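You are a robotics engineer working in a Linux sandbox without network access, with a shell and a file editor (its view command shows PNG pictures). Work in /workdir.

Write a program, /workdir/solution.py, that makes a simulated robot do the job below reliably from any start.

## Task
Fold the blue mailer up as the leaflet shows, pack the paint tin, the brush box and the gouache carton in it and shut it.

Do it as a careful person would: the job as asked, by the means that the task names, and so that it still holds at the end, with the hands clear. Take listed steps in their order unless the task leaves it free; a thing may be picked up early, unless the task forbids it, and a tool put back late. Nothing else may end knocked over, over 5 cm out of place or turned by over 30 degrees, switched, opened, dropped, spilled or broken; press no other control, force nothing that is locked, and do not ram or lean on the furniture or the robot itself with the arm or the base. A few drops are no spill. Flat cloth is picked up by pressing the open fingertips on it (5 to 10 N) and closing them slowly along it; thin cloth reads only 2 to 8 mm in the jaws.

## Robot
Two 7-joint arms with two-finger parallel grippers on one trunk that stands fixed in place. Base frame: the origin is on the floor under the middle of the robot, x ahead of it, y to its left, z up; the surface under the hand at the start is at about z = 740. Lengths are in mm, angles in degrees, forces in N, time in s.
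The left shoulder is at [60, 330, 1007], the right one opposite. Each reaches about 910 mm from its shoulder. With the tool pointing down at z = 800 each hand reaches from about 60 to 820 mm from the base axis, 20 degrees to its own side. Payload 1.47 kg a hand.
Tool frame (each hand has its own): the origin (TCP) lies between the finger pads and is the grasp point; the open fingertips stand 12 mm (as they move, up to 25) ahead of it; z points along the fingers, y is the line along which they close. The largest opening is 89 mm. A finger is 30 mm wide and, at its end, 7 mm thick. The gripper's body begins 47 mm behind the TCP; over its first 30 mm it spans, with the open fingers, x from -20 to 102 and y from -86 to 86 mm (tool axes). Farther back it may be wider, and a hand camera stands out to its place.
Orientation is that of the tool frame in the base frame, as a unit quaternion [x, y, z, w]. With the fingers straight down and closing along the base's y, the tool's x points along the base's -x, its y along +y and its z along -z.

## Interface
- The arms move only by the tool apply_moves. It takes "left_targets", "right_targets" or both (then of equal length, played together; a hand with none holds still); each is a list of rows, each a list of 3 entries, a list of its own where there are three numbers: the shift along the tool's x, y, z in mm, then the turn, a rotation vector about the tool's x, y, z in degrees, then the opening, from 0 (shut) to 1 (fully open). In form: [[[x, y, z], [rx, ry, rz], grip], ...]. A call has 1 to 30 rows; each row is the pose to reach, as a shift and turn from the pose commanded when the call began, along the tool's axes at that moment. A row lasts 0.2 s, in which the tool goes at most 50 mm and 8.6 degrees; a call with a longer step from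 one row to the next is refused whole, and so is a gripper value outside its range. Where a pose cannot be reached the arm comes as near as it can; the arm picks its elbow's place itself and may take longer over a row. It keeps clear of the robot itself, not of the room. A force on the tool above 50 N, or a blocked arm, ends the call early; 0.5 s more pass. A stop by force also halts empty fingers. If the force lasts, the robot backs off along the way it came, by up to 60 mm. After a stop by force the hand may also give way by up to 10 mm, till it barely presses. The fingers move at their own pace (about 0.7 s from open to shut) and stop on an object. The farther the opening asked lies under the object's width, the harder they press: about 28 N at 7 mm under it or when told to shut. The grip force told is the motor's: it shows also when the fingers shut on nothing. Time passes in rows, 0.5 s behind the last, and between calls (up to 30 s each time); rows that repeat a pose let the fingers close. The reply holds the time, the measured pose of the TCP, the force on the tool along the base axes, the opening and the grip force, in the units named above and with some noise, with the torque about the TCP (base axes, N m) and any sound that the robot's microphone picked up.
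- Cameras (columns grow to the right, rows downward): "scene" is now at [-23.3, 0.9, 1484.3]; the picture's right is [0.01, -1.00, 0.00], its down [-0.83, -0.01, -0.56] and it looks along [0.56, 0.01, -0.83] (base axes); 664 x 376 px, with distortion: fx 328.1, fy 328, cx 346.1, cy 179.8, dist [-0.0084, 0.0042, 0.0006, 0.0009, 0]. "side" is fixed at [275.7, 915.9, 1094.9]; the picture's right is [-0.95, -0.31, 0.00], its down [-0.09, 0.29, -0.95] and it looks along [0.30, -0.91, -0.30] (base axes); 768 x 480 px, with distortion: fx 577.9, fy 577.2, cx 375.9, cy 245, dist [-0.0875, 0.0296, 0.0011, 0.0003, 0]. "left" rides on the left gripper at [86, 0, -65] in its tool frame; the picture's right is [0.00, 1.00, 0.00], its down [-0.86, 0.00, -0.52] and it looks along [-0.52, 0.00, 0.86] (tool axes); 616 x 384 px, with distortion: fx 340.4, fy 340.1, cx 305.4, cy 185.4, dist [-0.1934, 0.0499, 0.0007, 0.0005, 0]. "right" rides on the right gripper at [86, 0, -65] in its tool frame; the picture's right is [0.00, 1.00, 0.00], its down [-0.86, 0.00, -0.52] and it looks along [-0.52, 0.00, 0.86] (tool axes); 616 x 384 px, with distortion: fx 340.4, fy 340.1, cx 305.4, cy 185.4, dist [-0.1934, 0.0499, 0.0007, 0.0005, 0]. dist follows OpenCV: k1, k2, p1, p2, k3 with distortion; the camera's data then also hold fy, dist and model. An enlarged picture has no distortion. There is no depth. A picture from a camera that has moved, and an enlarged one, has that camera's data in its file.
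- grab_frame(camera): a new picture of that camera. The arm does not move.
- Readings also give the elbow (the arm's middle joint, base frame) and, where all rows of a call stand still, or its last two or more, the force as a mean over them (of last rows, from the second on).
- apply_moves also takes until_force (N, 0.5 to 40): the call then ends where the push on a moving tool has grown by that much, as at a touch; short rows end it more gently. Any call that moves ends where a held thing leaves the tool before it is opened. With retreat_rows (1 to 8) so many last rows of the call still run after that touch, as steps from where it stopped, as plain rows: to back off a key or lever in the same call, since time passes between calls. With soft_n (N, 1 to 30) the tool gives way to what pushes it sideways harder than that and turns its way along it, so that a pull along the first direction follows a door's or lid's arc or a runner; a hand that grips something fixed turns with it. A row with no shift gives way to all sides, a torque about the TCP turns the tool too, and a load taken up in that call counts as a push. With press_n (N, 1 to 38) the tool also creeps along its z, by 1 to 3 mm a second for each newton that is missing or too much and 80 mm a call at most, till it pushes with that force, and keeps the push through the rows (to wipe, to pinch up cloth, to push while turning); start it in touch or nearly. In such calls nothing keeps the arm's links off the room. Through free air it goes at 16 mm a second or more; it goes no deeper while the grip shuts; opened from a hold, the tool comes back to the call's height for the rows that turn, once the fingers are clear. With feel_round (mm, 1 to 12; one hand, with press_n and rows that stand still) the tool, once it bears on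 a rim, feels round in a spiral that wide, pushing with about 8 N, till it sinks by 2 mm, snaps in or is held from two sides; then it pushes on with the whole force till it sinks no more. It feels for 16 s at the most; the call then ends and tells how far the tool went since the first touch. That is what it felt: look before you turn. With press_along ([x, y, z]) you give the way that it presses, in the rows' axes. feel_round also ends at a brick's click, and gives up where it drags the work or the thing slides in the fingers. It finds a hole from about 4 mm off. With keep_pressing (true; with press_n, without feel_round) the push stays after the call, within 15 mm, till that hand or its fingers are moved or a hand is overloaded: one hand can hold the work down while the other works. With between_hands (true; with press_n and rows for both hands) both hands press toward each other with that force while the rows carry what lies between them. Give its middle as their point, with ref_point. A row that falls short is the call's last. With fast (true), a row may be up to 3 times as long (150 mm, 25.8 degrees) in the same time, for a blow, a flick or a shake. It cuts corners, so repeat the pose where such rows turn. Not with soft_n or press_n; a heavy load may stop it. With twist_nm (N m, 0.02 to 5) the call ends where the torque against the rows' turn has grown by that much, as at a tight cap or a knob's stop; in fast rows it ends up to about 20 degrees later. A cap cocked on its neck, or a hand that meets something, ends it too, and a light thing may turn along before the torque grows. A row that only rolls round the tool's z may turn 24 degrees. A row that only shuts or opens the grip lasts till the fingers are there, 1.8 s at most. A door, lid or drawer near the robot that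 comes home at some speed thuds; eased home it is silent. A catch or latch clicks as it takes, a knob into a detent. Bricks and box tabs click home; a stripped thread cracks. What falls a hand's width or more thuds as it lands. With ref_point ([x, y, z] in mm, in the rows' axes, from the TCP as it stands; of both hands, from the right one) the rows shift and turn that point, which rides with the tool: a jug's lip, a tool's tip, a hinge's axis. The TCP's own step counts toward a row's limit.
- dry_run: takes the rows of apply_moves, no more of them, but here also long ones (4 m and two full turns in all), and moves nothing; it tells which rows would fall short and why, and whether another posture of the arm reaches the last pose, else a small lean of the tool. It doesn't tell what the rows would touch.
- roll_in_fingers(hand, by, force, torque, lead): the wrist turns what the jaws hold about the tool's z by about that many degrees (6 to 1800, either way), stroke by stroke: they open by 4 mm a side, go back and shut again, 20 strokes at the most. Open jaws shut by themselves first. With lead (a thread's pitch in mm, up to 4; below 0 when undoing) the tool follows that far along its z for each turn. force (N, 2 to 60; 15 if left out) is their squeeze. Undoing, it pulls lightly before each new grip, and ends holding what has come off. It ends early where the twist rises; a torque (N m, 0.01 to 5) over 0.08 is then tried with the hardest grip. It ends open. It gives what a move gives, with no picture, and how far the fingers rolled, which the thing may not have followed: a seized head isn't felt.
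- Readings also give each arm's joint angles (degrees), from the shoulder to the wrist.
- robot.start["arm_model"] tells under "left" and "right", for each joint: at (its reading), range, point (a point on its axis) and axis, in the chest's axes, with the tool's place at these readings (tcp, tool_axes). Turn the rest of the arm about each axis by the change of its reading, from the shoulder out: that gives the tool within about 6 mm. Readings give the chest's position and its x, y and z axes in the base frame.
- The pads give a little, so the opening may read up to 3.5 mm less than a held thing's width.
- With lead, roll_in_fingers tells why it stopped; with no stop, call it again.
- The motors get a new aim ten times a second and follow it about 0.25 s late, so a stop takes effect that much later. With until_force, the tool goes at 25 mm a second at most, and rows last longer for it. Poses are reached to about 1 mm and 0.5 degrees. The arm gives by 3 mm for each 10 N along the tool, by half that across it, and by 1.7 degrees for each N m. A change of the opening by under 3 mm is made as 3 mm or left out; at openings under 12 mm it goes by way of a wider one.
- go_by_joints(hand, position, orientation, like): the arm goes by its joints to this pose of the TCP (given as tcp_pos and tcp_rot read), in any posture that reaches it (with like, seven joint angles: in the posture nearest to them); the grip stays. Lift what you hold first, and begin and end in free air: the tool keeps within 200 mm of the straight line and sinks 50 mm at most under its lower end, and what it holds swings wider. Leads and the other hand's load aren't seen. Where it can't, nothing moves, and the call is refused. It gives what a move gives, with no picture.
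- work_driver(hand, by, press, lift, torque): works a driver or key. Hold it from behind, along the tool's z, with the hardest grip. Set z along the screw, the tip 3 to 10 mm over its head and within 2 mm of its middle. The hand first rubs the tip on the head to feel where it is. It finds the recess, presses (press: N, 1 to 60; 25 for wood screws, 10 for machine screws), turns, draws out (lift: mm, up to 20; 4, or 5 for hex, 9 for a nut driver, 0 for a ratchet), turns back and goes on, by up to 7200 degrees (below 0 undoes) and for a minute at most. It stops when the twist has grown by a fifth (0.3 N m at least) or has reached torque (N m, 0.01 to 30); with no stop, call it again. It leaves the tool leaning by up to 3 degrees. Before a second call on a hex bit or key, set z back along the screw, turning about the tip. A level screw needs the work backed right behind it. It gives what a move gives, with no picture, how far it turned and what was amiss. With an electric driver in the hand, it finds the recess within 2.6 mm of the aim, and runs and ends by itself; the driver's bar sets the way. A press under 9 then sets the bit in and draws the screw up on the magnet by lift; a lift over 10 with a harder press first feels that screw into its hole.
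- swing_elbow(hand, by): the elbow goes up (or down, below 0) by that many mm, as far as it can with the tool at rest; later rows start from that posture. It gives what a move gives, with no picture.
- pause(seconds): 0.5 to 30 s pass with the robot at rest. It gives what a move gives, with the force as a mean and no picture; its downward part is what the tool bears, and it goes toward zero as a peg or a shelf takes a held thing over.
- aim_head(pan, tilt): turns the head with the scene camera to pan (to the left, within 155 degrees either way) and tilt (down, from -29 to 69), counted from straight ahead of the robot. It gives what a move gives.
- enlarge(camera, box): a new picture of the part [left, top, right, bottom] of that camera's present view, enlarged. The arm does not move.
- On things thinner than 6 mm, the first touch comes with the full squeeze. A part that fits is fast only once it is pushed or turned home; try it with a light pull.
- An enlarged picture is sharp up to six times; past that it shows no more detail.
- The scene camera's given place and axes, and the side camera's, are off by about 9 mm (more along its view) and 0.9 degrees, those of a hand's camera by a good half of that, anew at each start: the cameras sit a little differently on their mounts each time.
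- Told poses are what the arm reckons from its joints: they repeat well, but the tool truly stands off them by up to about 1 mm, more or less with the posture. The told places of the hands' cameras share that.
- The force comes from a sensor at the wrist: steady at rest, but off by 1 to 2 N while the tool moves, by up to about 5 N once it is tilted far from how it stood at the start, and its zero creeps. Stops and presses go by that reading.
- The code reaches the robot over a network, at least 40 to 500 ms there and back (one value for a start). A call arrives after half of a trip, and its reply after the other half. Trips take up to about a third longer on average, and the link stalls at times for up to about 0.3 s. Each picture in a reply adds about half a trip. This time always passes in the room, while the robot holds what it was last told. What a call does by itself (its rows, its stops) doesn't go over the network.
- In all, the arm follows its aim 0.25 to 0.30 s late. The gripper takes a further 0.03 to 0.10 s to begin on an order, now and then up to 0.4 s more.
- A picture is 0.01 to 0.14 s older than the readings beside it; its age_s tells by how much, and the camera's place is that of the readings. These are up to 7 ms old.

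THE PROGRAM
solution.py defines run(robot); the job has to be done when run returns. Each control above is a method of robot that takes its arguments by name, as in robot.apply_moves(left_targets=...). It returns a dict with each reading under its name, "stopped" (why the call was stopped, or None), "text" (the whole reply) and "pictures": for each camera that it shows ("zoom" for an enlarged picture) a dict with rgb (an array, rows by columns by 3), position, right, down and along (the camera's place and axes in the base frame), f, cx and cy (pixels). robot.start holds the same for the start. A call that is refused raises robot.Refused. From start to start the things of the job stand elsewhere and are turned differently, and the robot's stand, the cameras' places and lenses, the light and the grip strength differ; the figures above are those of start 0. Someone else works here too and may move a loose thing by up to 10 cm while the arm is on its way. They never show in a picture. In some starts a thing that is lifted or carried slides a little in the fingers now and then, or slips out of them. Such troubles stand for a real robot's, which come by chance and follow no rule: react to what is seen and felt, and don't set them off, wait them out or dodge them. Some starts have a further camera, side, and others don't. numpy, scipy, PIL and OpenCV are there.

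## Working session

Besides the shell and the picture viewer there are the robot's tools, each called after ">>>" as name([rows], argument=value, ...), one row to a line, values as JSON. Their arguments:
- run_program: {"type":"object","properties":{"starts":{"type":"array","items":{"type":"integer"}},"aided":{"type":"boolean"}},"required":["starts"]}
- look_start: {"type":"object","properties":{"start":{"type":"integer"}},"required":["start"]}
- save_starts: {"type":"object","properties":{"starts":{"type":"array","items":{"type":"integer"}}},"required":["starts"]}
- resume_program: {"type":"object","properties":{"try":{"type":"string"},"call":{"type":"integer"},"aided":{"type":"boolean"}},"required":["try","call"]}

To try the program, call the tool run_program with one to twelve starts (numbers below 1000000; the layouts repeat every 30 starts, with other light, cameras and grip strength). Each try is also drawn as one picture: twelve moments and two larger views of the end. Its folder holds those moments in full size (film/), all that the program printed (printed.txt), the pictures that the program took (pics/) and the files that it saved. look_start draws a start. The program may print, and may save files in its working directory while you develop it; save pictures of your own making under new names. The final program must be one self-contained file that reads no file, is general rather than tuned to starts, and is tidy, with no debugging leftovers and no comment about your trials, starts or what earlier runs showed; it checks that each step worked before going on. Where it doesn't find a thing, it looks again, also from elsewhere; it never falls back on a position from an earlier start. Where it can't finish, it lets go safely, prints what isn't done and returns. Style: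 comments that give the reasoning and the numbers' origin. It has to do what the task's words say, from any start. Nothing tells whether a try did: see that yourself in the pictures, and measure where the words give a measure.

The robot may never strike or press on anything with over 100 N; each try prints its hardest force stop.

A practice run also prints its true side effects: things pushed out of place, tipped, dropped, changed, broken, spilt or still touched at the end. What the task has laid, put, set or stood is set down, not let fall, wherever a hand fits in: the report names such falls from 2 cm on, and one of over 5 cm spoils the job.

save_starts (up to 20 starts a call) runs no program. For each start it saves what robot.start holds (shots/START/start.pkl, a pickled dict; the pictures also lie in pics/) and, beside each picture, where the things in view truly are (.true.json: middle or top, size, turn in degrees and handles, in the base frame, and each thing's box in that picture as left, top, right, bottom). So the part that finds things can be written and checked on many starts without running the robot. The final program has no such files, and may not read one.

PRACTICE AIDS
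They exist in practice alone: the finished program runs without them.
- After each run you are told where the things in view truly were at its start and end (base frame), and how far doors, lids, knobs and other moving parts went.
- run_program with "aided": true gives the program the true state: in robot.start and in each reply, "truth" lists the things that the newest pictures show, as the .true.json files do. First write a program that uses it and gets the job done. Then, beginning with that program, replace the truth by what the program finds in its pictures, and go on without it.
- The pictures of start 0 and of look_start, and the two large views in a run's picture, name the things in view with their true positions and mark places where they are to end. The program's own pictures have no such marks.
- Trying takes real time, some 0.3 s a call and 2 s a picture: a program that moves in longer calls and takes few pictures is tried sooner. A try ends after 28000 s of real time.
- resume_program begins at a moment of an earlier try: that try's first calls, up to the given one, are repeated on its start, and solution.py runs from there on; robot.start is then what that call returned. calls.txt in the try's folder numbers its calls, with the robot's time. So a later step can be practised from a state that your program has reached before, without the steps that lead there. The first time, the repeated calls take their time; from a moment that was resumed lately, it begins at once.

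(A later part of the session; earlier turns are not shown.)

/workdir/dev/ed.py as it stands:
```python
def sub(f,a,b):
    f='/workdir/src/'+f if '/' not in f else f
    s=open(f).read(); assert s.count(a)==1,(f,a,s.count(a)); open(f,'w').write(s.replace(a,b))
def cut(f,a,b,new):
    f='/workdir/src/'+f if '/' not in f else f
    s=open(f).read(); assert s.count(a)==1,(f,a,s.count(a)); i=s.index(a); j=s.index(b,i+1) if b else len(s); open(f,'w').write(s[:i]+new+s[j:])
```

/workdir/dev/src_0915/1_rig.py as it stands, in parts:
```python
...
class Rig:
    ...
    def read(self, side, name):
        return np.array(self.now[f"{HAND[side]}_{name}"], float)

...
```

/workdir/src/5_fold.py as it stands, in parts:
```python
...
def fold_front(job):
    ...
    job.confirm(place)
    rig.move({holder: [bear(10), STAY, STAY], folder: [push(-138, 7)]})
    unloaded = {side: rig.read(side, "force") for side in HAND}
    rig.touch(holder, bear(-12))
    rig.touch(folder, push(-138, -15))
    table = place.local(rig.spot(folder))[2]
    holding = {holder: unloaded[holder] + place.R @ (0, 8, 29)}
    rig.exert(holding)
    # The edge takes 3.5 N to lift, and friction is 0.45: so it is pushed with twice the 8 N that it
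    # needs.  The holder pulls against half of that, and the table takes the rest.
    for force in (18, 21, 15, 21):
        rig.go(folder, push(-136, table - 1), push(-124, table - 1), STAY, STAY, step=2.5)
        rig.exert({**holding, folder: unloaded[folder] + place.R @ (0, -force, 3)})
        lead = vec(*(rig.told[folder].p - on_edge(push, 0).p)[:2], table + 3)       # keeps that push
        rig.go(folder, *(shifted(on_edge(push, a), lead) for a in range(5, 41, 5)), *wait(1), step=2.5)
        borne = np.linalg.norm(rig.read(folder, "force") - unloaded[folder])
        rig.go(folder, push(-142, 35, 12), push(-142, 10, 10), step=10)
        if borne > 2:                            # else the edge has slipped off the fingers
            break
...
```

```bash
cd /workdir; python3 - <<'E'
exec(open('dev/ed.py').read())
sub('5_fold.py',"for force in (18, 21, 15, 21):","for force in (21, 24, 18, 24):")
sub('5_fold.py',"""    # The edge takes 3.5 N to lift, and friction is 0.45: so it is pushed with twice the 8 N that it
    # needs.  The holder pulls against half of that, and the table takes the rest.
""","""    # The edge takes 3.5 N to lift, and friction is 0.45: so it needs a push of 8 N, and gets well
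    # over twice that.  The holder pulls against a part of it, and the table takes the rest.
""")
E
dev/mk.sh dev "VERB=0; TRIES=3"
```

```text
(no output)
```

>>> run_program(starts=[43,46,48,49,50,55,57,58,59], aided=true)

```text
start 43: the program ran to its end; ended at 808 s after 353 calls; force stops 0; side effects: none; picture: runs/089_start43/film.png
truly, at the start (base frame, mm): blue mailer middle [522.0, 204.0, 741.0], turned -29.0 degrees; paint tin middle [592.0, -230.0, 757.0], turned 147.0 degrees; blue mailer inside top [524.0, 208.0, 743.0], turned -29.0 degrees; brush box middle [635.0, -165.0, 757.0], turned 147.0 degrees; gouache carton middle [672.0, -109.0, 757.0], turned 147.0 degrees; goods board middle [631.0, -171.0, 744.0], turned 147.0 degrees; blue mailer back wall middle [568.0, 289.0, 741.0], turned to -0.0 degrees (shut 90.0, open 0.0); blue mailer lid middle [613.0, 372.0, 741.0], turned to 0.0 degrees (shut 90.0, open 0.0); blue mailer right back ear middle [679.0, 227.0, 741.0], turned to 0.0 degrees (shut 90.0, open 0.0); blue mailer right lid wing middle [717.0, 316.0, 741.0], turned to 0.0 degrees (shut 90.0, open 0.0); blue mailer left back ear middle [455.0, 349.0, 741.0], turned to 0.0 degrees (shut 90.0, open 0.0); blue mailer left lid wing middle [510.0, 428.0, 741.0], turned to 0.0 degrees (shut 90.0, open 0.0); blue mailer right outer wall middle [643.0, 138.0, 741.0], turned to 0.0 degrees (shut 90.0, open 0.0); blue mailer tuck flap middle [656.0, 451.0, 741.0], turned to -0.0 degrees (shut 90.0, open 0.0); blue mailer left outer wall middle [401.0, 271.0, 741.0], turned to -0.0 degrees (shut 90.0, open 0.0); blue mailer right wall top middle [676.0, 120.0, 741.0], turned to 0.0 degrees (shut 90.0, open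 0.0)
truly, at the end (base frame, mm): blue mailer middle [454.0, 140.0, 741.0], turned -94.0 degrees; paint tin middle [453.0, 140.0, 751.0], turned 85.0 degrees; blue mailer inside top [458.0, 140.0, 743.0], turned -94.0 degrees; brush box middle [453.0, 141.0, 767.0], turned 86.0 degrees; gouache carton middle [452.0, 142.0, 783.0], turned 85.0 degrees; blue mailer left wall top middle [461.0, 240.0, 810.0], turned to 91.1 degrees (shut 90.0, open 0.0); blue mailer left front ear middle [427.0, 243.0, 775.0], turned to 89.5 degrees (shut 90.0, open 0.0); blue mailer left outer wall middle [462.0, 243.0, 776.0], turned to 89.6 degrees (shut 90.0, open 0.0); blue mailer left lid wing middle [462.0, 232.0, 782.0], turned to 89.2 degrees (shut 90.0, open 0.0); blue mailer left inner wall middle [461.0, 236.0, 776.0], turned to 88.3 degrees (shut 90.0, open 0.0); blue mailer left back ear middle [495.0, 237.0, 774.0], turned to 89.6 degrees (shut 90.0, open 0.0); goods board middle [631.0, -171.0, 744.0], turned 147.0 degrees; blue mailer lid middle [454.0, 140.0, 808.0], turned to 91.1 degrees (shut 90.0, open 0.0); blue mailer right wall top middle [446.0, 40.0, 811.0], turned to 87.9 degrees (shut 90.0, open 0.0); blue mailer front wall middle [392.0, 145.0, 776.0], turned to 89.3 degrees (shut 90.0, open 0.0); blue mailer tuck flap middle [395.0, 145.0, 775.0], turned to 88.5 degrees (shut 90.0, open 0.0)
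truly, parts that move: blue mailer back wall turns from 90 (shut) to 0 (open) degrees: -0 at the start, -0 to 98.2 on the way, 91.1 at the end; blue mailer lid turns from 90 (shut) to 0 (open) degrees: 0 at the start, -93.7 to 91.1 on the way, 91.1 at the end; blue mailer right back ear turns from 90 (shut) to 0 (open) degrees: 0 at the start, -35.5 to 141.3 on the way, 89.5 at the end; blue mailer right lid wing turns from 90 (shut) to 0 (open) degrees: 0 at the start, -4.2 to 172 on the way, 89.2 at the end; blue mailer left back ear turns from 90 (shut) to 0 (open) degrees: 0 at the start, -64.5 to 140.9 on the way, 89.6 at the end; blue mailer left lid wing turns from 90 (shut) to 0 (open) degrees: 0 at the start, -2.7 to 172 on the way, 89.2 at the end; blue mailer right outer wall turns from 90 (shut) to 0 (open) degrees: 0 at the start, 0 to 90.3 on the way, 89.6 at the end; blue mailer tuck flap turns from 90 (shut) to 0 (open) degrees: -0 at the start, -1.3 to 119.3 on the way, 88.5 at the end
   WALL 2 -36
The mailer is folded, packed and shut.
BW=91 FW=89 LBE=90 LFE=90 LIW=88 LLW=89 LOW=90 LWT=91 RBE=90 RFE=90 RIW=92 RLW=89 ROW=90 RWT=88 TF=88 lid=91

start 46: the program ran to its end; ended at 841 s after 382 calls; force stops 0; side effects: none; picture: runs/089_start46/film.png
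truly, at the start (base frame, mm): blue mailer middle [452.0, 117.0, 741.0], turned -150.0 degrees; paint tin middle [398.0, -225.0, 757.0], turned 7.0 degrees; blue mailer inside top [454.0, 113.0, 743.0], turned -150.0 degrees; brush box middle [407.0, -302.0, 757.0], turned 7.0 degrees; gouache carton middle [415.0, -369.0, 757.0], turned 7.0 degrees; goods board middle [406.0, -294.0, 744.0], turned 7.0 degrees; blue mailer right outer wall middle [332.0, 48.0, 741.0], turned to 0.0 degrees (shut 90.0, open 0.0); blue mailer right back ear middle [388.0, -29.0, 741.0], turned to 0.0 degrees (shut 90.0, open 0.0); blue mailer right wall top middle [299.0, 30.0, 741.0], turned to 0.0 degrees (shut 90.0, open 0.0); blue mailer back wall middle [500.0, 33.0, 741.0], turned to -0.0 degrees (shut 90.0, open 0.0); blue mailer right inner wall middle [267.0, 11.0, 741.0], turned to 0.0 degrees (shut 90.0, open 0.0); blue mailer right front ear middle [295.0, 136.0, 741.0], turned to -0.0 degrees (shut 90.0, open 0.0); blue mailer front wall middle [405.0, 200.0, 741.0], turned to 0.0 degrees (shut 90.0, open 0.0); blue mailer right lid wing middle [444.0, -107.0, 741.0], turned to 0.0 degrees (shut 90.0, open 0.0); blue mailer lid middle [546.0, -49.0, 741.0], turned to 0.0 degrees (shut 90.0, open 0.0); blue mailer left back ear middle [610.0, 98.0, 741.0], turned to 0.0 degrees (shut 90.0, open 0.0)
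truly, at the end (base frame, mm): blue mailer middle [453.0, 142.0, 741.0], turned -95.0 degrees; paint tin middle [453.0, 142.0, 751.0], turned 86.0 degrees; blue mailer inside top [457.0, 142.0, 743.0], turned -95.0 degrees; brush box middle [454.0, 143.0, 767.0], turned 86.0 degrees; gouache carton middle [454.0, 144.0, 783.0], turned 86.0 degrees; goods board middle [406.0, -294.0, 744.0], turned 7.0 degrees; blue mailer left wall top middle [461.0, 242.0, 810.0], turned to 92.8 degrees (shut 90.0, open 0.0); blue mailer left front ear middle [427.0, 245.0, 775.0], turned to 89.5 degrees (shut 90.0, open 0.0); blue mailer left outer wall middle [461.0, 245.0, 776.0], turned to 89.6 degrees (shut 90.0, open 0.0); blue mailer left lid wing middle [461.0, 234.0, 782.0], turned to 89.2 degrees (shut 90.0, open 0.0); blue mailer left inner wall middle [461.0, 238.0, 776.0], turned to 86.6 degrees (shut 90.0, open 0.0); blue mailer left back ear middle [494.0, 239.0, 774.0], turned to 89.6 degrees (shut 90.0, open 0.0); blue mailer lid middle [453.0, 142.0, 808.0], turned to 91.1 degrees (shut 90.0, open 0.0); blue mailer front wall middle [391.0, 147.0, 776.0], turned to 89.3 degrees (shut 90.0, open 0.0); blue mailer tuck flap middle [394.0, 147.0, 775.0], turned to 88.5 degrees (shut 90.0, open 0.0); blue mailer right wall top middle [445.0, 42.0, 811.0], turned to 87.0 degrees (shut 90.0, open 0.0)
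truly, parts that move: blue mailer right outer wall turns from 90 (shut) to 0 (open) degrees: 0 at the start, 0 to 90.3 on the way, 89.6 at the end; blue mailer right back ear turns from 90 (shut) to 0 (open) degrees: 0 at the start, -27.7 to 138.6 on the way, 89.5 at the end; blue mailer right wall top turns from 90 (shut) to 0 (open) degrees: 0 at the start, 0 to 90.7 on the way, 87 at the end; blue mailer back wall turns from 90 (shut) to 0 (open) degrees: -0 at the start, -0 to 94.1 on the way, 91.1 at the end; blue mailer right inner wall turns from 90 (shut) to 0 (open) degrees: 0 at the start, 0 to 114.7 on the way, 92.4 at the end; blue mailer right front ear turns from 90 (shut) to 0 (open) degrees: -0 at the start, -0 to 137.7 on the way, 89.5 at the end; blue mailer front wall turns from 90 (shut) to 0 (open) degrees: 0 at the start, 0 to 107 on the way, 89.3 at the end; blue mailer right lid wing turns from 90 (shut) to 0 (open) degrees: 0 at the start, -2.3 to 172 on the way, 89.2 at the end
   at call 271 BW=89 FW=90 LBE=90 LFE=90 LIW=86 LOW=90 LWT=93 RBE=90 RFE=90 RIW=92 ROW=90 RWT=88 lid=-56
Trouble in packing the gouache carton: the right hand lost what it held.
The mailer is folded, packed and shut.
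BW=91 FW=89 LBE=90 LFE=90 LIW=87 LLW=89 LOW=90 LWT=93 RBE=90 RFE=90 RIW=92 RLW=89 ROW=90 RWT=87 TF=88 lid=91

start 48: the program ran to its end; ended at 892 s after 372 calls; force stops 0; side effects: none; picture: runs/089_start48/film.png
truly, at the start (base frame, mm): blue mailer middle [471.0, 166.0, 741.0], turned -76.0 degrees; paint tin middle [552.0, -297.0, 757.0], turned 174.0 degrees; blue mailer inside top [475.0, 167.0, 743.0], turned -76.0 degrees; brush box middle [560.0, -219.0, 757.0], turned 174.0 degrees; gouache carton middle [567.0, -153.0, 757.0], turned 174.0 degrees; goods board middle [559.0, -227.0, 744.0], turned 174.0 degrees; blue mailer front wall middle [378.0, 144.0, 741.0], turned to 0.0 degrees (shut 90.0, open 0.0); blue mailer left front ear middle [348.0, 268.0, 741.0], turned to -0.0 degrees (shut 90.0, open 0.0); blue mailer left outer wall middle [438.0, 300.0, 741.0], turned to 0.0 degrees (shut 90.0, open 0.0); blue mailer back wall middle [564.0, 189.0, 741.0], turned to -0.0 degrees (shut 90.0, open 0.0); blue mailer right front ear middle [409.0, 20.0, 741.0], turned to -0.0 degrees (shut 90.0, open 0.0); blue mailer right outer wall middle [504.0, 32.0, 741.0], turned to 0.0 degrees (shut 90.0, open 0.0); blue mailer left wall top middle [429.0, 337.0, 741.0], turned to 0.0 degrees (shut 90.0, open 0.0); blue mailer right inner wall middle [522.0, -41.0, 741.0], turned to 0.0 degrees (shut 90.0, open 0.0); blue mailer left back ear middle [532.0, 313.0, 741.0], turned to 0.0 degrees (shut 90.0, open 0.0); blue mailer right wall top middle [513.0, -4.0, 741.0], turned to 0.0 degrees (shut 90.0, open 0.0)
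truly, at the end (base frame, mm): blue mailer middle [457.0, 138.0, 741.0], turned -94.0 degrees; paint tin middle [457.0, 137.0, 751.0], turned -93.0 degrees; blue mailer inside top [461.0, 138.0, 743.0], turned -94.0 degrees; brush box middle [458.0, 137.0, 767.0], turned 87.0 degrees; gouache carton middle [457.0, 138.0, 783.0], turned 87.0 degrees; blue mailer left wall top middle [463.0, 238.0, 810.0], turned to 92.7 degrees (shut 90.0, open 0.0); goods board middle [559.0, -227.0, 744.0], turned 174.0 degrees; blue mailer left front ear middle [428.0, 240.0, 775.0], turned to 89.5 degrees (shut 90.0, open 0.0); blue mailer left outer wall middle [463.0, 241.0, 776.0], turned to 89.6 degrees (shut 90.0, open 0.0); blue mailer left lid wing middle [463.0, 230.0, 782.0], turned to 89.2 degrees (shut 90.0, open 0.0); blue mailer left inner wall middle [462.0, 234.0, 776.0], turned to 86.7 degrees (shut 90.0, open 0.0); blue mailer left back ear middle [496.0, 236.0, 774.0], turned to 89.6 degrees (shut 90.0, open 0.0); blue mailer lid middle [457.0, 138.0, 808.0], turned to 91.1 degrees (shut 90.0, open 0.0); blue mailer right wall top middle [450.0, 38.0, 811.0], turned to 88.6 degrees (shut 90.0, open 0.0); blue mailer front wall middle [395.0, 142.0, 776.0], turned to 89.3 degrees (shut 90.0, open 0.0); blue mailer tuck flap middle [398.0, 142.0, 775.0], turned to 88.5 degrees (shut 90.0, open 0.0)
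truly, parts that move: blue mailer front wall turns from 90 (shut) to 0 (open) degrees: 0 at the start, 0 to 104.1 on the way, 89.3 at the end; blue mailer left front ear turns from 90 (shut) to 0 (open) degrees: -0 at the start, -0.1 to 136.4 on the way, 89.5 at the end; blue mailer left outer wall turns from 90 (shut) to 0 (open) degrees: 0 at the start, -0.1 to 90.1 on the way, 89.6 at the end; blue mailer back wall turns from 90 (shut) to 0 (open) degrees: -0 at the start, -0 to 91.1 on the way, 91.1 at the end; blue mailer right front ear turns from 90 (shut) to 0 (open) degrees: -0 at the start, -0 to 139.3 on the way, 89.5 at the end; blue mailer right outer wall turns from 90 (shut) to 0 (open) degrees: 0 at the start, 0 to 90.4 on the way, 89.6 at the end; blue mailer left wall top turns from 90 (shut) to 0 (open) degrees: 0 at the start, 0 to 98.1 on the way, 92.7 at the end; blue mailer right inner wall turns from 90 (shut) to 0 (open) degrees: 0 at the start, -0.1 to 110.6 on the way, 90.8 at the end
The mailer is folded, packed and shut.
BW=91 FW=89 LBE=90 LFE=90 LIW=87 LLW=89 LOW=90 LWT=93 RBE=90 RFE=90 RIW=91 RLW=89 ROW=90 RWT=89 TF=88 lid=91

start 49: the program ran to its end; ended at 763 s after 372 calls; force stops 0; side effects: none; picture: runs/089_start49/film.png
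truly, at the start (base frame, mm): blue mailer middle [567.0, 269.0, 741.0], turned -76.0 degrees; paint tin middle [700.0, -169.0, 757.0], turned -75.0 degrees; blue mailer inside top [571.0, 270.0, 743.0], turned -76.0 degrees; brush box middle [625.0, -189.0, 757.0], turned -75.0 degrees; gouache carton middle [560.0, -206.0, 757.0], turned -75.0 degrees; blue mailer front wall middle [474.0, 246.0, 741.0], turned to 0.0 degrees (shut 90.0, open 0.0); blue mailer right front ear middle [506.0, 123.0, 741.0], turned to -0.0 degrees (shut 90.0, open 0.0); blue mailer left front ear middle [445.0, 371.0, 741.0], turned to -0.0 degrees (shut 90.0, open 0.0); blue mailer right outer wall middle [600.0, 135.0, 741.0], turned to 0.0 degrees (shut 90.0, open 0.0); blue mailer right wall top middle [609.0, 99.0, 741.0], turned to 0.0 degrees (shut 90.0, open 0.0); goods board middle [632.0, -187.0, 744.0], turned -75.0 degrees; blue mailer left outer wall middle [534.0, 403.0, 741.0], turned to 0.0 degrees (shut 90.0, open 0.0); blue mailer right inner wall middle [618.0, 62.0, 741.0], turned to 0.0 degrees (shut 90.0, open 0.0); blue mailer left wall top middle [525.0, 440.0, 741.0], turned to 0.0 degrees (shut 90.0, open 0.0); blue mailer back wall middle [661.0, 292.0, 741.0], turned to -0.0 degrees (shut 90.0, open 0.0); blue mailer right back ear middle [690.0, 168.0, 741.0], turned to 0.0 degrees (shut 90.0, open 0.0)
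truly, at the end (base frame, mm): blue mailer middle [452.0, 137.0, 741.0], turned -95.0 degrees; paint tin middle [451.0, 138.0, 751.0], turned -94.0 degrees; blue mailer inside top [456.0, 137.0, 743.0], turned -95.0 degrees; brush box middle [452.0, 139.0, 767.0], turned -94.0 degrees; gouache carton middle [452.0, 138.0, 783.0], turned -95.0 degrees; blue mailer left wall top middle [460.0, 237.0, 811.0], turned to 90.2 degrees (shut 90.0, open 0.0); blue mailer left front ear middle [426.0, 240.0, 775.0], turned to 89.5 degrees (shut 90.0, open 0.0); blue mailer left outer wall middle [460.0, 240.0, 776.0], turned to 89.6 degrees (shut 90.0, open 0.0); blue mailer left lid wing middle [460.0, 229.0, 782.0], turned to 89.2 degrees (shut 90.0, open 0.0); blue mailer left inner wall middle [459.0, 233.0, 776.0], turned to 89.2 degrees (shut 90.0, open 0.0); blue mailer left back ear middle [493.0, 234.0, 774.0], turned to 89.6 degrees (shut 90.0, open 0.0); goods board middle [632.0, -187.0, 744.0], turned -75.0 degrees; blue mailer lid middle [452.0, 137.0, 808.0], turned to 91.1 degrees (shut 90.0, open 0.0); blue mailer right wall top middle [444.0, 37.0, 811.0], turned to 87.0 degrees (shut 90.0, open 0.0); blue mailer front wall middle [390.0, 142.0, 776.0], turned to 89.3 degrees (shut 90.0, open 0.0); blue mailer tuck flap middle [393.0, 142.0, 775.0], turned to 88.5 degrees (shut 90.0, open 0.0)
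truly, parts that move: blue mailer front wall turns from 90 (shut) to 0 (open) degrees: 0 at the start, 0 to 106.5 on the way, 89.3 at the end; blue mailer right front ear turns from 90 (shut) to 0 (open) degrees: -0 at the start, -0.2 to 139.4 on the way, 89.5 at the end; blue mailer left front ear turns from 90 (shut) to 0 (open) degrees: -0 at the start, -0 to 137.3 on the way, 89.5 at the end; blue mailer right outer wall turns from 90 (shut) to 0 (open) degrees: 0 at the start, 0 to 90.4 on the way, 89.6 at the end; blue mailer right wall top turns from 90 (shut) to 0 (open) degrees: 0 at the start, 0 to 90.9 on the way, 87 at the end; blue mailer left outer wall turns from 90 (shut) to 0 (open) degrees: 0 at the start, 0 to 90 on the way, 89.6 at the end; blue mailer right inner wall turns from 90 (shut) to 0 (open) degrees: 0 at the start, 0 to 110.5 on the way, 92.4 at the end; blue mailer left wall top turns from 90 (shut) to 0 (open) degrees: 0 at the start, 0 to 98.1 on the way, 90.2 at the end
The mailer is folded, packed and shut.
BW=91 FW=89 LBE=90 LFE=90 LIW=89 LLW=89 LOW=90 LWT=90 RBE=90 RFE=90 RIW=92 RLW=89 ROW=90 RWT=87 TF=88 lid=91

start 50: the program ran to its end; ended at 775 s after 386 calls; force stops 1, the hardest at 50 N; side effects: none; picture: runs/089_start50/film.png
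truly, at the start (base frame, mm): blue mailer middle [346.0, 109.0, 741.0], turned -120.0 degrees; paint tin middle [319.0, -327.0, 757.0], turned 87.0 degrees; blue mailer inside top [349.0, 107.0, 743.0], turned -120.0 degrees; brush box middle [397.0, -330.0, 757.0], turned 87.0 degrees; gouache carton middle [463.0, -333.0, 757.0], turned 87.0 degrees; blue mailer back wall middle [429.0, 61.0, 741.0], turned to -0.0 degrees (shut 90.0, open 0.0); blue mailer lid middle [511.0, 13.0, 741.0], turned to -0.0 degrees (shut 90.0, open 0.0); blue mailer left lid wing middle [570.0, 115.0, 741.0], turned to 0.0 degrees (shut 90.0, open 0.0); blue mailer right lid wing middle [452.0, -89.0, 741.0], turned to 0.0 degrees (shut 90.0, open 0.0); blue mailer left back ear middle [492.0, 172.0, 741.0], turned to 0.0 degrees (shut 90.0, open 0.0); blue mailer right back ear middle [364.0, -49.0, 741.0], turned to 0.0 degrees (shut 90.0, open 0.0); blue mailer tuck flap middle [589.0, -32.0, 741.0], turned to -0.0 degrees (shut 90.0, open 0.0); blue mailer left outer wall middle [415.0, 228.0, 741.0], turned to 0.0 degrees (shut 90.0, open 0.0); blue mailer right outer wall middle [277.0, -10.0, 741.0], turned to 0.0 degrees (shut 90.0, open 0.0); blue mailer left wall top middle [434.0, 261.0, 741.0], turned to 0.0 degrees (shut 90.0, open 0.0); blue mailer right wall top middle [258.0, -43.0, 741.0], turned to 0.0 degrees (shut 90.0, open 0.0)
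truly, at the end (base frame, mm): blue mailer middle [455.0, 140.0, 741.0], turned -93.0 degrees; paint tin middle [454.0, 141.0, 751.0], turned 87.0 degrees; blue mailer inside top [459.0, 140.0, 743.0], turned -93.0 degrees; brush box middle [454.0, 143.0, 767.0], turned 86.0 degrees; gouache carton middle [454.0, 141.0, 783.0], turned 87.0 degrees; goods board middle [389.0, -330.0, 744.0], turned 87.0 degrees; blue mailer left wall top middle [461.0, 240.0, 810.0], turned to 92.1 degrees (shut 90.0, open 0.0); blue mailer left front ear middle [426.0, 242.0, 775.0], turned to 89.5 degrees (shut 90.0, open 0.0); blue mailer left outer wall middle [461.0, 244.0, 776.0], turned to 89.6 degrees (shut 90.0, open 0.0); blue mailer left lid wing middle [461.0, 233.0, 782.0], turned to 89.2 degrees (shut 90.0, open 0.0); blue mailer left inner wall middle [460.0, 237.0, 776.0], turned to 87.3 degrees (shut 90.0, open 0.0); blue mailer left back ear middle [494.0, 238.0, 774.0], turned to 89.6 degrees (shut 90.0, open 0.0); blue mailer lid middle [455.0, 140.0, 808.0], turned to 91.1 degrees (shut 90.0, open 0.0); yellow painting smock middle [689.0, 682.0, 772.0], its own corners (two of the hem, then the upper outer ends) [[684.0, 761.0, 741.0], [693.0, 689.0, 741.0], [591.0, 633.0, 741.0], [766.0, 737.0, 741.0]], the middle of its top edge [667.0, 599.0, 745.0], 20% lying open; blue mailer right wall top middle [449.0, 40.0, 811.0], turned to 89.9 degrees (shut 90.0, open 0.0); blue mailer front wall middle [393.0, 144.0, 776.0], turned to 89.3 degrees (shut 90.0, open 0.0)
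truly, parts that move: blue mailer back wall turns from 90 (shut) to 0 (open) degrees: -0 at the start, -0 to 93 on the way, 91.1 at the end; blue mailer lid turns from 90 (shut) to 0 (open) degrees: -0 at the start, -94.2 to 91.1 on the way, 91.1 at the end; blue mailer left lid wing turns from 90 (shut) to 0 (open) degrees: 0 at the start, -3.8 to 172 on the way, 89.2 at the end; blue mailer right lid wing turns from 90 (shut) to 0 (open) degrees: 0 at the start, -1.7 to 172 on the way, 89.2 at the end; blue mailer left back ear turns from 90 (shut) to 0 (open) degrees: 0 at the start, -63.2 to 139.2 on the way, 89.6 at the end; blue mailer right back ear turns from 90 (shut) to 0 (open) degrees: 0 at the start, -33.7 to 139.1 on the way, 89.6 at the end; blue mailer tuck flap turns from 90 (shut) to 0 (open) degrees: -0 at the start, -1.2 to 120 on the way, 88.5 at the end; blue mailer left outer wall turns from 90 (shut) to 0 (open) degrees: 0 at the start, 0 to 90.3 on the way, 89.6 at the end
   STOP 37 stopped in row 2 (left hand): the force on the tool passed its limit at 50 N (the readings are from after the stop); the commanded
   at call 37 
Trouble in folding up the front wall: stopped in row 2 (left hand): the force on the tool passed its limit at 50 N (the readings are from after the stop); the commanded pose is now the measured one.
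While letting go: a pose was out of reach
   REFUSED 146 go_by_joints it found no way there; nothing moved
The mailer is folded, packed and shut.
BW=91 FW=89 LBE=90 LFE=90 LIW=87 LLW=89 LOW=90 LWT=92 RBE=90 RFE=90 RIW=90 RLW=89 ROW=90 RWT=90 TF=88 lid=91

start 55: the program ran to its end; ended at 883 s after 365 calls; force stops 0; side effects: none; picture: runs/089_start55/film.png
truly, at the start (base frame, mm): blue mailer middle [468.0, 216.0, 741.0], turned -104.0 degrees; paint tin middle [608.0, -194.0, 757.0], turned -111.0 degrees; blue mailer inside top [471.0, 215.0, 743.0], turned -104.0 degrees; brush box middle [535.0, -166.0, 757.0], turned -111.0 degrees; gouache carton middle [472.0, -142.0, 757.0], turned -111.0 degrees; blue mailer front wall middle [375.0, 240.0, 741.0], turned to 0.0 degrees (shut 90.0, open 0.0); goods board middle [542.0, -169.0, 744.0], turned -111.0 degrees; blue mailer right front ear middle [344.0, 116.0, 741.0], turned to -0.0 degrees (shut 90.0, open 0.0); blue mailer right outer wall middle [433.0, 83.0, 741.0], turned to 0.0 degrees (shut 90.0, open 0.0); blue mailer back wall middle [561.0, 192.0, 741.0], turned to -0.0 degrees (shut 90.0, open 0.0); blue mailer right wall top middle [424.0, 46.0, 741.0], turned to 0.0 degrees (shut 90.0, open 0.0); blue mailer right back ear middle [528.0, 69.0, 741.0], turned to 0.0 degrees (shut 90.0, open 0.0); blue mailer right inner wall middle [415.0, 10.0, 741.0], turned to 0.0 degrees (shut 90.0, open 0.0); blue mailer left front ear middle [408.0, 363.0, 741.0], turned to -0.0 degrees (shut 90.0, open 0.0); blue mailer left outer wall middle [502.0, 350.0, 741.0], turned to 0.0 degrees (shut 90.0, open 0.0); blue mailer left back ear middle [591.0, 316.0, 741.0],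 turned to 0.0 degrees (shut 90.0, open 0.0)
truly, at the end (base frame, mm): blue mailer middle [455.0, 141.0, 741.0], turned -94.0 degrees; paint tin middle [456.0, 141.0, 751.0], turned -93.0 degrees; blue mailer inside top [459.0, 141.0, 743.0], turned -94.0 degrees; brush box middle [456.0, 143.0, 767.0], turned -94.0 degrees; gouache carton middle [456.0, 142.0, 783.0], turned -94.0 degrees; blue mailer left wall top middle [461.0, 241.0, 810.0], turned to 92.5 degrees (shut 90.0, open 0.0); blue mailer left front ear middle [427.0, 243.0, 775.0], turned to 89.5 degrees (shut 90.0, open 0.0); blue mailer left outer wall middle [462.0, 244.0, 776.0], turned to 89.6 degrees (shut 90.0, open 0.0); goods board middle [542.0, -169.0, 744.0], turned -111.0 degrees; blue mailer left lid wing middle [462.0, 233.0, 782.0], turned to 90.1 degrees (shut 90.0, open 0.0); blue mailer left inner wall middle [461.0, 237.0, 776.0], turned to 86.9 degrees (shut 90.0, open 0.0); blue mailer left back ear middle [495.0, 239.0, 774.0], turned to 89.6 degrees (shut 90.0, open 0.0); blue mailer lid middle [455.0, 141.0, 808.0], turned to 91.1 degrees (shut 90.0, open 0.0); blue mailer right wall top middle [449.0, 41.0, 811.0], turned to 88.6 degrees (shut 90.0, open 0.0); blue mailer front wall middle [393.0, 145.0, 776.0], turned to 89.3 degrees (shut 90.0, open 0.0); blue mailer tuck flap middle [396.0, 145.0, 775.0], turned to 88.5 degrees (shut 90.0, open 0.0)
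truly, parts that move: blue mailer front wall turns from 90 (shut) to 0 (open) degrees: 0 at the start, 0 to 104.7 on the way, 89.3 at the end; blue mailer right front ear turns from 90 (shut) to 0 (open) degrees: -0 at the start, -0 to 139 on the way, 89.5 at the end; blue mailer right outer wall turns from 90 (shut) to 0 (open) degrees: 0 at the start, 0 to 90.3 on the way, 89.6 at the end; blue mailer back wall turns from 90 (shut) to 0 (open) degrees: -0 at the start, -0 to 91.7 on the way, 91.1 at the end; blue mailer right wall top turns from 90 (shut) to 0 (open) degrees: 0 at the start, 0 to 90.9 on the way, 88.6 at the end; blue mailer right back ear turns from 90 (shut) to 0 (open) degrees: 0 at the start, -28.2 to 139.7 on the way, 89.5 at the end; blue mailer right inner wall turns from 90 (shut) to 0 (open) degrees: 0 at the start, 0 to 114.7 on the way, 90.8 at the end; blue mailer left front ear turns from 90 (shut) to 0 (open) degrees: -0 at the start, -0 to 134.7 on the way, 89.5 at the end
   WALL 2 -17
The mailer is folded, packed and shut.
BW=91 FW=89 LBE=90 LFE=90 LIW=87 LLW=90 LOW=90 LWT=92 RBE=90 RFE=90 RIW=91 RLW=89 ROW=90 RWT=89 TF=88 lid=91

start 57: the program ran to its end; ended at 737 s after 362 calls; force stops 0; side effects: none; picture: runs/089_start57/film.png
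truly, at the start (base frame, mm): blue mailer middle [503.0, 281.0, 741.0], turned -80.0 degrees; paint tin middle [452.0, -251.0, 757.0], turned -169.0 degrees; blue mailer inside top [507.0, 282.0, 743.0], turned -80.0 degrees; brush box middle [437.0, -175.0, 757.0], turned -169.0 degrees; gouache carton middle [424.0, -109.0, 757.0], turned -169.0 degrees; goods board middle [439.0, -183.0, 744.0], turned -169.0 degrees; blue mailer front wall middle [409.0, 264.0, 741.0], turned to 0.0 degrees (shut 90.0, open 0.0); blue mailer left front ear middle [387.0, 389.0, 741.0], turned to -0.0 degrees (shut 90.0, open 0.0); blue mailer left outer wall middle [478.0, 417.0, 741.0], turned to 0.0 degrees (shut 90.0, open 0.0); blue mailer back wall middle [598.0, 298.0, 741.0], turned to -0.0 degrees (shut 90.0, open 0.0); blue mailer left wall top middle [471.0, 454.0, 741.0], turned to 0.0 degrees (shut 90.0, open 0.0); blue mailer left back ear middle [573.0, 424.0, 741.0], turned to 0.0 degrees (shut 90.0, open 0.0); blue mailer right front ear middle [433.0, 139.0, 741.0], turned to -0.0 degrees (shut 90.0, open 0.0); blue mailer right outer wall middle [528.0, 145.0, 741.0], turned to 0.0 degrees (shut 90.0, open 0.0); blue mailer left inner wall middle [465.0, 491.0, 741.0], turned to 0.0 degrees (shut 90.0, open 0.0); blue mailer right inner wall middle [542.0, 71.0, 741.0], turned to 0.0 degrees (shut 90.0, open 0.0)
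truly, at the end (base frame, mm): blue mailer middle [456.0, 138.0, 741.0], turned -94.0 degrees; paint tin middle [456.0, 137.0, 751.0], turned -94.0 degrees; blue mailer inside top [460.0, 138.0, 743.0], turned -94.0 degrees; brush box middle [458.0, 137.0, 767.0], turned -94.0 degrees; gouache carton middle [457.0, 138.0, 783.0], turned -94.0 degrees; goods board middle [439.0, -183.0, 744.0], turned -169.0 degrees; blue mailer left wall top middle [463.0, 238.0, 811.0], turned to 89.9 degrees (shut 90.0, open 0.0); blue mailer left front ear middle [429.0, 240.0, 775.0], turned to 89.5 degrees (shut 90.0, open 0.0); blue mailer left outer wall middle [463.0, 241.0, 776.0], turned to 89.6 degrees (shut 90.0, open 0.0); blue mailer left lid wing middle [463.0, 230.0, 782.0], turned to 89.3 degrees (shut 90.0, open 0.0); blue mailer left inner wall middle [463.0, 234.0, 777.0], turned to 89.5 degrees (shut 90.0, open 0.0); blue mailer left back ear middle [496.0, 236.0, 774.0], turned to 89.6 degrees (shut 90.0, open 0.0); blue mailer lid middle [457.0, 138.0, 808.0], turned to 91.1 degrees (shut 90.0, open 0.0); blue mailer right wall top middle [450.0, 38.0, 811.0], turned to 90.1 degrees (shut 90.0, open 0.0); blue mailer front wall middle [395.0, 142.0, 776.0], turned to 89.3 degrees (shut 90.0, open 0.0); blue mailer tuck flap middle [398.0, 142.0, 775.0], turned to 88.5 degrees (shut 90.0, open 0.0)
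truly, parts that move: blue mailer front wall turns from 90 (shut) to 0 (open) degrees: 0 at the start, 0 to 105.4 on the way, 89.3 at the end; blue mailer left front ear turns from 90 (shut) to 0 (open) degrees: -0 at the start, -0 to 134.8 on the way, 89.5 at the end; blue mailer left outer wall turns from 90 (shut) to 0 (open) degrees: 0 at the start, 0 to 90 on the way, 89.6 at the end; blue mailer back wall turns from 90 (shut) to 0 (open) degrees: -0 at the start, -0 to 92.8 on the way, 91.1 at the end; blue mailer left wall top turns from 90 (shut) to 0 (open) degrees: 0 at the start, 0 to 98.1 on the way, 89.9 at the end; blue mailer left back ear turns from 90 (shut) to 0 (open) degrees: 0 at the start, -62.1 to 139.5 on the way, 89.6 at the end; blue mailer right front ear turns from 90 (shut) to 0 (open) degrees: -0 at the start, -0.1 to 138.9 on the way, 89.5 at the end; blue mailer right outer wall turns from 90 (shut) to 0 (open) degrees: 0 at the start, 0 to 90.3 on the way, 89.6 at the end
   WALL 2 -10
The mailer is folded, packed and shut.
BW=91 FW=89 LBE=90 LFE=90 LIW=90 LLW=89 LOW=90 LWT=90 RBE=90 RFE=90 RIW=89 RLW=89 ROW=90 RWT=90 TF=88 lid=91

start 58: the program ran to its end; ended at 827 s after 401 calls; force stops 1, the hardest at 50 N; side effects: none; picture: runs/089_start58/film.png
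truly, at the start (base frame, mm): blue mailer middle [427.0, 206.0, 741.0], turned -105.0 degrees; paint tin middle [501.0, -261.0, 757.0], turned -160.0 degrees; blue mailer inside top [431.0, 205.0, 743.0], turned -105.0 degrees; brush box middle [474.0, -188.0, 757.0], turned -160.0 degrees; gouache carton middle [451.0, -125.0, 757.0], turned -160.0 degrees; goods board middle [476.0, -195.0, 744.0], turned -160.0 degrees; blue mailer back wall middle [520.0, 181.0, 741.0], turned to -0.0 degrees (shut 90.0, open 0.0); blue mailer right outer wall middle [390.0, 73.0, 741.0], turned to 0.0 degrees (shut 90.0, open 0.0); blue mailer right back ear middle [485.0, 58.0, 741.0], turned to 0.0 degrees (shut 90.0, open 0.0); blue mailer front wall middle [335.0, 232.0, 741.0], turned to 0.0 degrees (shut 90.0, open 0.0); blue mailer right wall top middle [380.0, 37.0, 741.0], turned to 0.0 degrees (shut 90.0, open 0.0); blue mailer right front ear middle [302.0, 109.0, 741.0], turned to -0.0 degrees (shut 90.0, open 0.0); blue mailer right inner wall middle [370.0, 1.0, 741.0], turned to 0.0 degrees (shut 90.0, open 0.0); blue mailer lid middle [611.0, 156.0, 741.0], turned to -0.0 degrees (shut 90.0, open 0.0); blue mailer left outer wall middle [464.0, 340.0, 741.0], turned to 0.0 degrees (shut 90.0, open 0.0); blue mailer right lid wing middle [580.0, 42.0, 741.0], turned to 0.0 degrees (shut 90.0, open 0.0)
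truly, at the end (base frame, mm): blue mailer middle [455.0, 138.0, 741.0], turned -94.0 degrees; paint tin middle [454.0, 139.0, 751.0], turned -93.0 degrees; blue mailer inside top [459.0, 138.0, 743.0], turned -94.0 degrees; brush box middle [455.0, 141.0, 767.0], turned -94.0 degrees; gouache carton middle [454.0, 140.0, 783.0], turned -93.0 degrees; goods board middle [476.0, -195.0, 744.0], turned -160.0 degrees; blue mailer left wall top middle [461.0, 238.0, 810.0], turned to 92.8 degrees (shut 90.0, open 0.0); blue mailer left front ear middle [427.0, 240.0, 775.0], turned to 89.5 degrees (shut 90.0, open 0.0); blue mailer left outer wall middle [462.0, 241.0, 776.0], turned to 89.6 degrees (shut 90.0, open 0.0); blue mailer left lid wing middle [462.0, 230.0, 782.0], turned to 89.2 degrees (shut 90.0, open 0.0); blue mailer left inner wall middle [461.0, 234.0, 776.0], turned to 86.6 degrees (shut 90.0, open 0.0); blue mailer left back ear middle [495.0, 236.0, 774.0], turned to 89.6 degrees (shut 90.0, open 0.0); blue mailer lid middle [455.0, 138.0, 808.0], turned to 91.1 degrees (shut 90.0, open 0.0); blue mailer right wall top middle [449.0, 38.0, 811.0], turned to 84.4 degrees (shut 90.0, open 0.0); blue mailer front wall middle [393.0, 142.0, 776.0], turned to 89.3 degrees (shut 90.0, open 0.0); blue mailer tuck flap middle [396.0, 142.0, 775.0], turned to 88.5 degrees (shut 90.0, open 0.0)
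truly, parts that move: blue mailer back wall turns from 90 (shut) to 0 (open) degrees: -0 at the start, -0 to 99.2 on the way, 91.1 at the end; blue mailer right outer wall turns from 90 (shut) to 0 (open) degrees: 0 at the start, 0 to 90.3 on the way, 89.6 at the end; blue mailer right back ear turns from 90 (shut) to 0 (open) degrees: 0 at the start, -21.7 to 137.9 on the way, 89.6 at the end; blue mailer front wall turns from 90 (shut) to 0 (open) degrees: 0 at the start, 0 to 104.9 on the way, 89.3 at the end; blue mailer right wall top turns from 90 (shut) to 0 (open) degrees: 0 at the start, -0.1 to 92.7 on the way, 84.4 at the end; blue mailer right front ear turns from 90 (shut) to 0 (open) degrees: -0 at the start, -0.1 to 139.7 on the way, 89.5 at the end; blue mailer right inner wall turns from 90 (shut) to 0 (open) degrees: 0 at the start, 0 to 117.9 on the way, 94.9 at the end; blue mailer lid turns from 90 (shut) to 0 (open) degrees: -0 at the start, -93.4 to 91.1 on the way, 91.1 at the end
   WALL 2 -61
   STOP 36 stopped in row 4 (left hand): the force on the tool passed its limit at 50 N (the readings are from after the stop); the commanded
   at call 36 
Trouble in folding up the front wall: stopped in row 4 (left hand): the force on the tool passed its limit at 50 N (the readings are from after the stop); the commanded pose is now the measured one.
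While letting go: a pose was out of reach
The mailer is folded, packed and shut.
BW=91 FW=89 LBE=90 LFE=90 LIW=87 LLW=89 LOW=90 LWT=93 RBE=90 RFE=90 RIW=95 RLW=89 ROW=90 RWT=84 TF=88 lid=91

start 59: the program ran to its end; ended at 899 s after 375 calls; force stops 0; side effects: none; picture: runs/089_start59/film.png
truly, at the start (base frame, mm): blue mailer middle [496.0, 195.0, 741.0], turned -43.0 degrees; paint tin middle [592.0, -233.0, 757.0], turned -171.0 degrees; blue mailer inside top [499.0, 198.0, 743.0], turned -43.0 degrees; brush box middle [580.0, -156.0, 757.0], turned -171.0 degrees; gouache carton middle [569.0, -90.0, 757.0], turned -171.0 degrees; goods board middle [581.0, -164.0, 744.0], turned -171.0 degrees; blue mailer left outer wall middle [395.0, 289.0, 741.0], turned to 0.0 degrees (shut 90.0, open 0.0); blue mailer left front ear middle [338.0, 212.0, 741.0], turned to -0.0 degrees (shut 90.0, open 0.0); blue mailer left wall top middle [367.0, 315.0, 741.0], turned to 0.0 degrees (shut 90.0, open 0.0); blue mailer front wall middle [431.0, 125.0, 741.0], turned to 0.0 degrees (shut 90.0, open 0.0); blue mailer left inner wall middle [340.0, 340.0, 741.0], turned to 0.0 degrees (shut 90.0, open 0.0); blue mailer left back ear middle [467.0, 352.0, 741.0], turned to 0.0 degrees (shut 90.0, open 0.0); blue mailer back wall middle [562.0, 266.0, 741.0], turned to -0.0 degrees (shut 90.0, open 0.0); blue mailer right front ear middle [526.0, 39.0, 741.0], turned to -0.0 degrees (shut 90.0, open 0.0); blue mailer right outer wall middle [598.0, 102.0, 741.0], turned to 0.0 degrees (shut 90.0, open 0.0); blue mailer left lid wing middle [539.0, 416.0, 741.0], turned to 0.0 degrees (shut 90.0, open 0.0)
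truly, at the end (base frame, mm): blue mailer middle [458.0, 140.0, 741.0], turned -94.0 degrees; paint tin middle [458.0, 138.0, 751.0], turned -94.0 degrees; blue mailer inside top [462.0, 139.0, 743.0], turned -94.0 degrees; brush box middle [459.0, 142.0, 767.0], turned -94.0 degrees; gouache carton middle [459.0, 140.0, 783.0], turned -94.0 degrees; blue mailer left wall top middle [465.0, 240.0, 810.0], turned to 91.6 degrees (shut 90.0, open 0.0); blue mailer left front ear middle [431.0, 242.0, 775.0], turned to 89.5 degrees (shut 90.0, open 0.0); blue mailer left outer wall middle [465.0, 243.0, 776.0], turned to 89.6 degrees (shut 90.0, open 0.0); blue mailer left lid wing middle [465.0, 232.0, 782.0], turned to 89.2 degrees (shut 90.0, open 0.0); blue mailer left inner wall middle [465.0, 236.0, 776.0], turned to 87.8 degrees (shut 90.0, open 0.0); blue mailer left back ear middle [498.0, 237.0, 774.0], turned to 89.6 degrees (shut 90.0, open 0.0); goods board middle [581.0, -164.0, 744.0], turned -171.0 degrees; blue mailer lid middle [458.0, 140.0, 808.0], turned to 91.1 degrees (shut 90.0, open 0.0); blue mailer right wall top middle [451.0, 40.0, 811.0], turned to 88.4 degrees (shut 90.0, open 0.0); blue mailer front wall middle [396.0, 144.0, 776.0], turned to 89.3 degrees (shut 90.0, open 0.0); blue mailer tuck flap middle [399.0, 144.0, 775.0], turned to 88.5 degrees (shut 90.0, open 0.0)
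truly, parts that move: blue mailer left outer wall turns from 90 (shut) to 0 (open) degrees: 0 at the start, 0 to 90 on the way, 89.6 at the end; blue mailer left front ear turns from 90 (shut) to 0 (open) degrees: -0 at the start, -0.1 to 136.3 on the way, 89.5 at the end; blue mailer left wall top turns from 90 (shut) to 0 (open) degrees: 0 at the start, 0 to 98.1 on the way, 91.6 at the end; blue mailer front wall turns from 90 (shut) to 0 (open) degrees: 0 at the start, 0 to 106.5 on the way, 89.3 at the end; blue mailer left inner wall turns from 90 (shut) to 0 (open) degrees: 0 at the start, 0 to 109.2 on the way, 87.8 at the end; blue mailer left back ear turns from 90 (shut) to 0 (open) degrees: 0 at the start, -55 to 135.8 on the way, 89.6 at the end; blue mailer back wall turns from 90 (shut) to 0 (open) degrees: -0 at the start, -0 to 91.1 on the way, 91.1 at the end; blue mailer right front ear turns from 90 (shut) to 0 (open) degrees: -0 at the start, -0 to 138.1 on the way, 89.5 at the end
   WALL 2 -10
   at call 221 BW=89 FW=90 LBE=90 LFE=90 LIW=88 LOW=90 LWT=92 RBE=90 RFE=90 RIW=91 ROW=90 RWT=89 lid=-57
Trouble in packing the paint tin: the right hand lost what it held.
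The mailer is folded, packed and shut.
BW=91 FW=89 LBE=90 LFE=90 LIW=88 LLW=89 LOW=90 LWT=92 RBE=90 RFE=90 RIW=91 RLW=89 ROW=90 RWT=88 TF=88 lid=91
```

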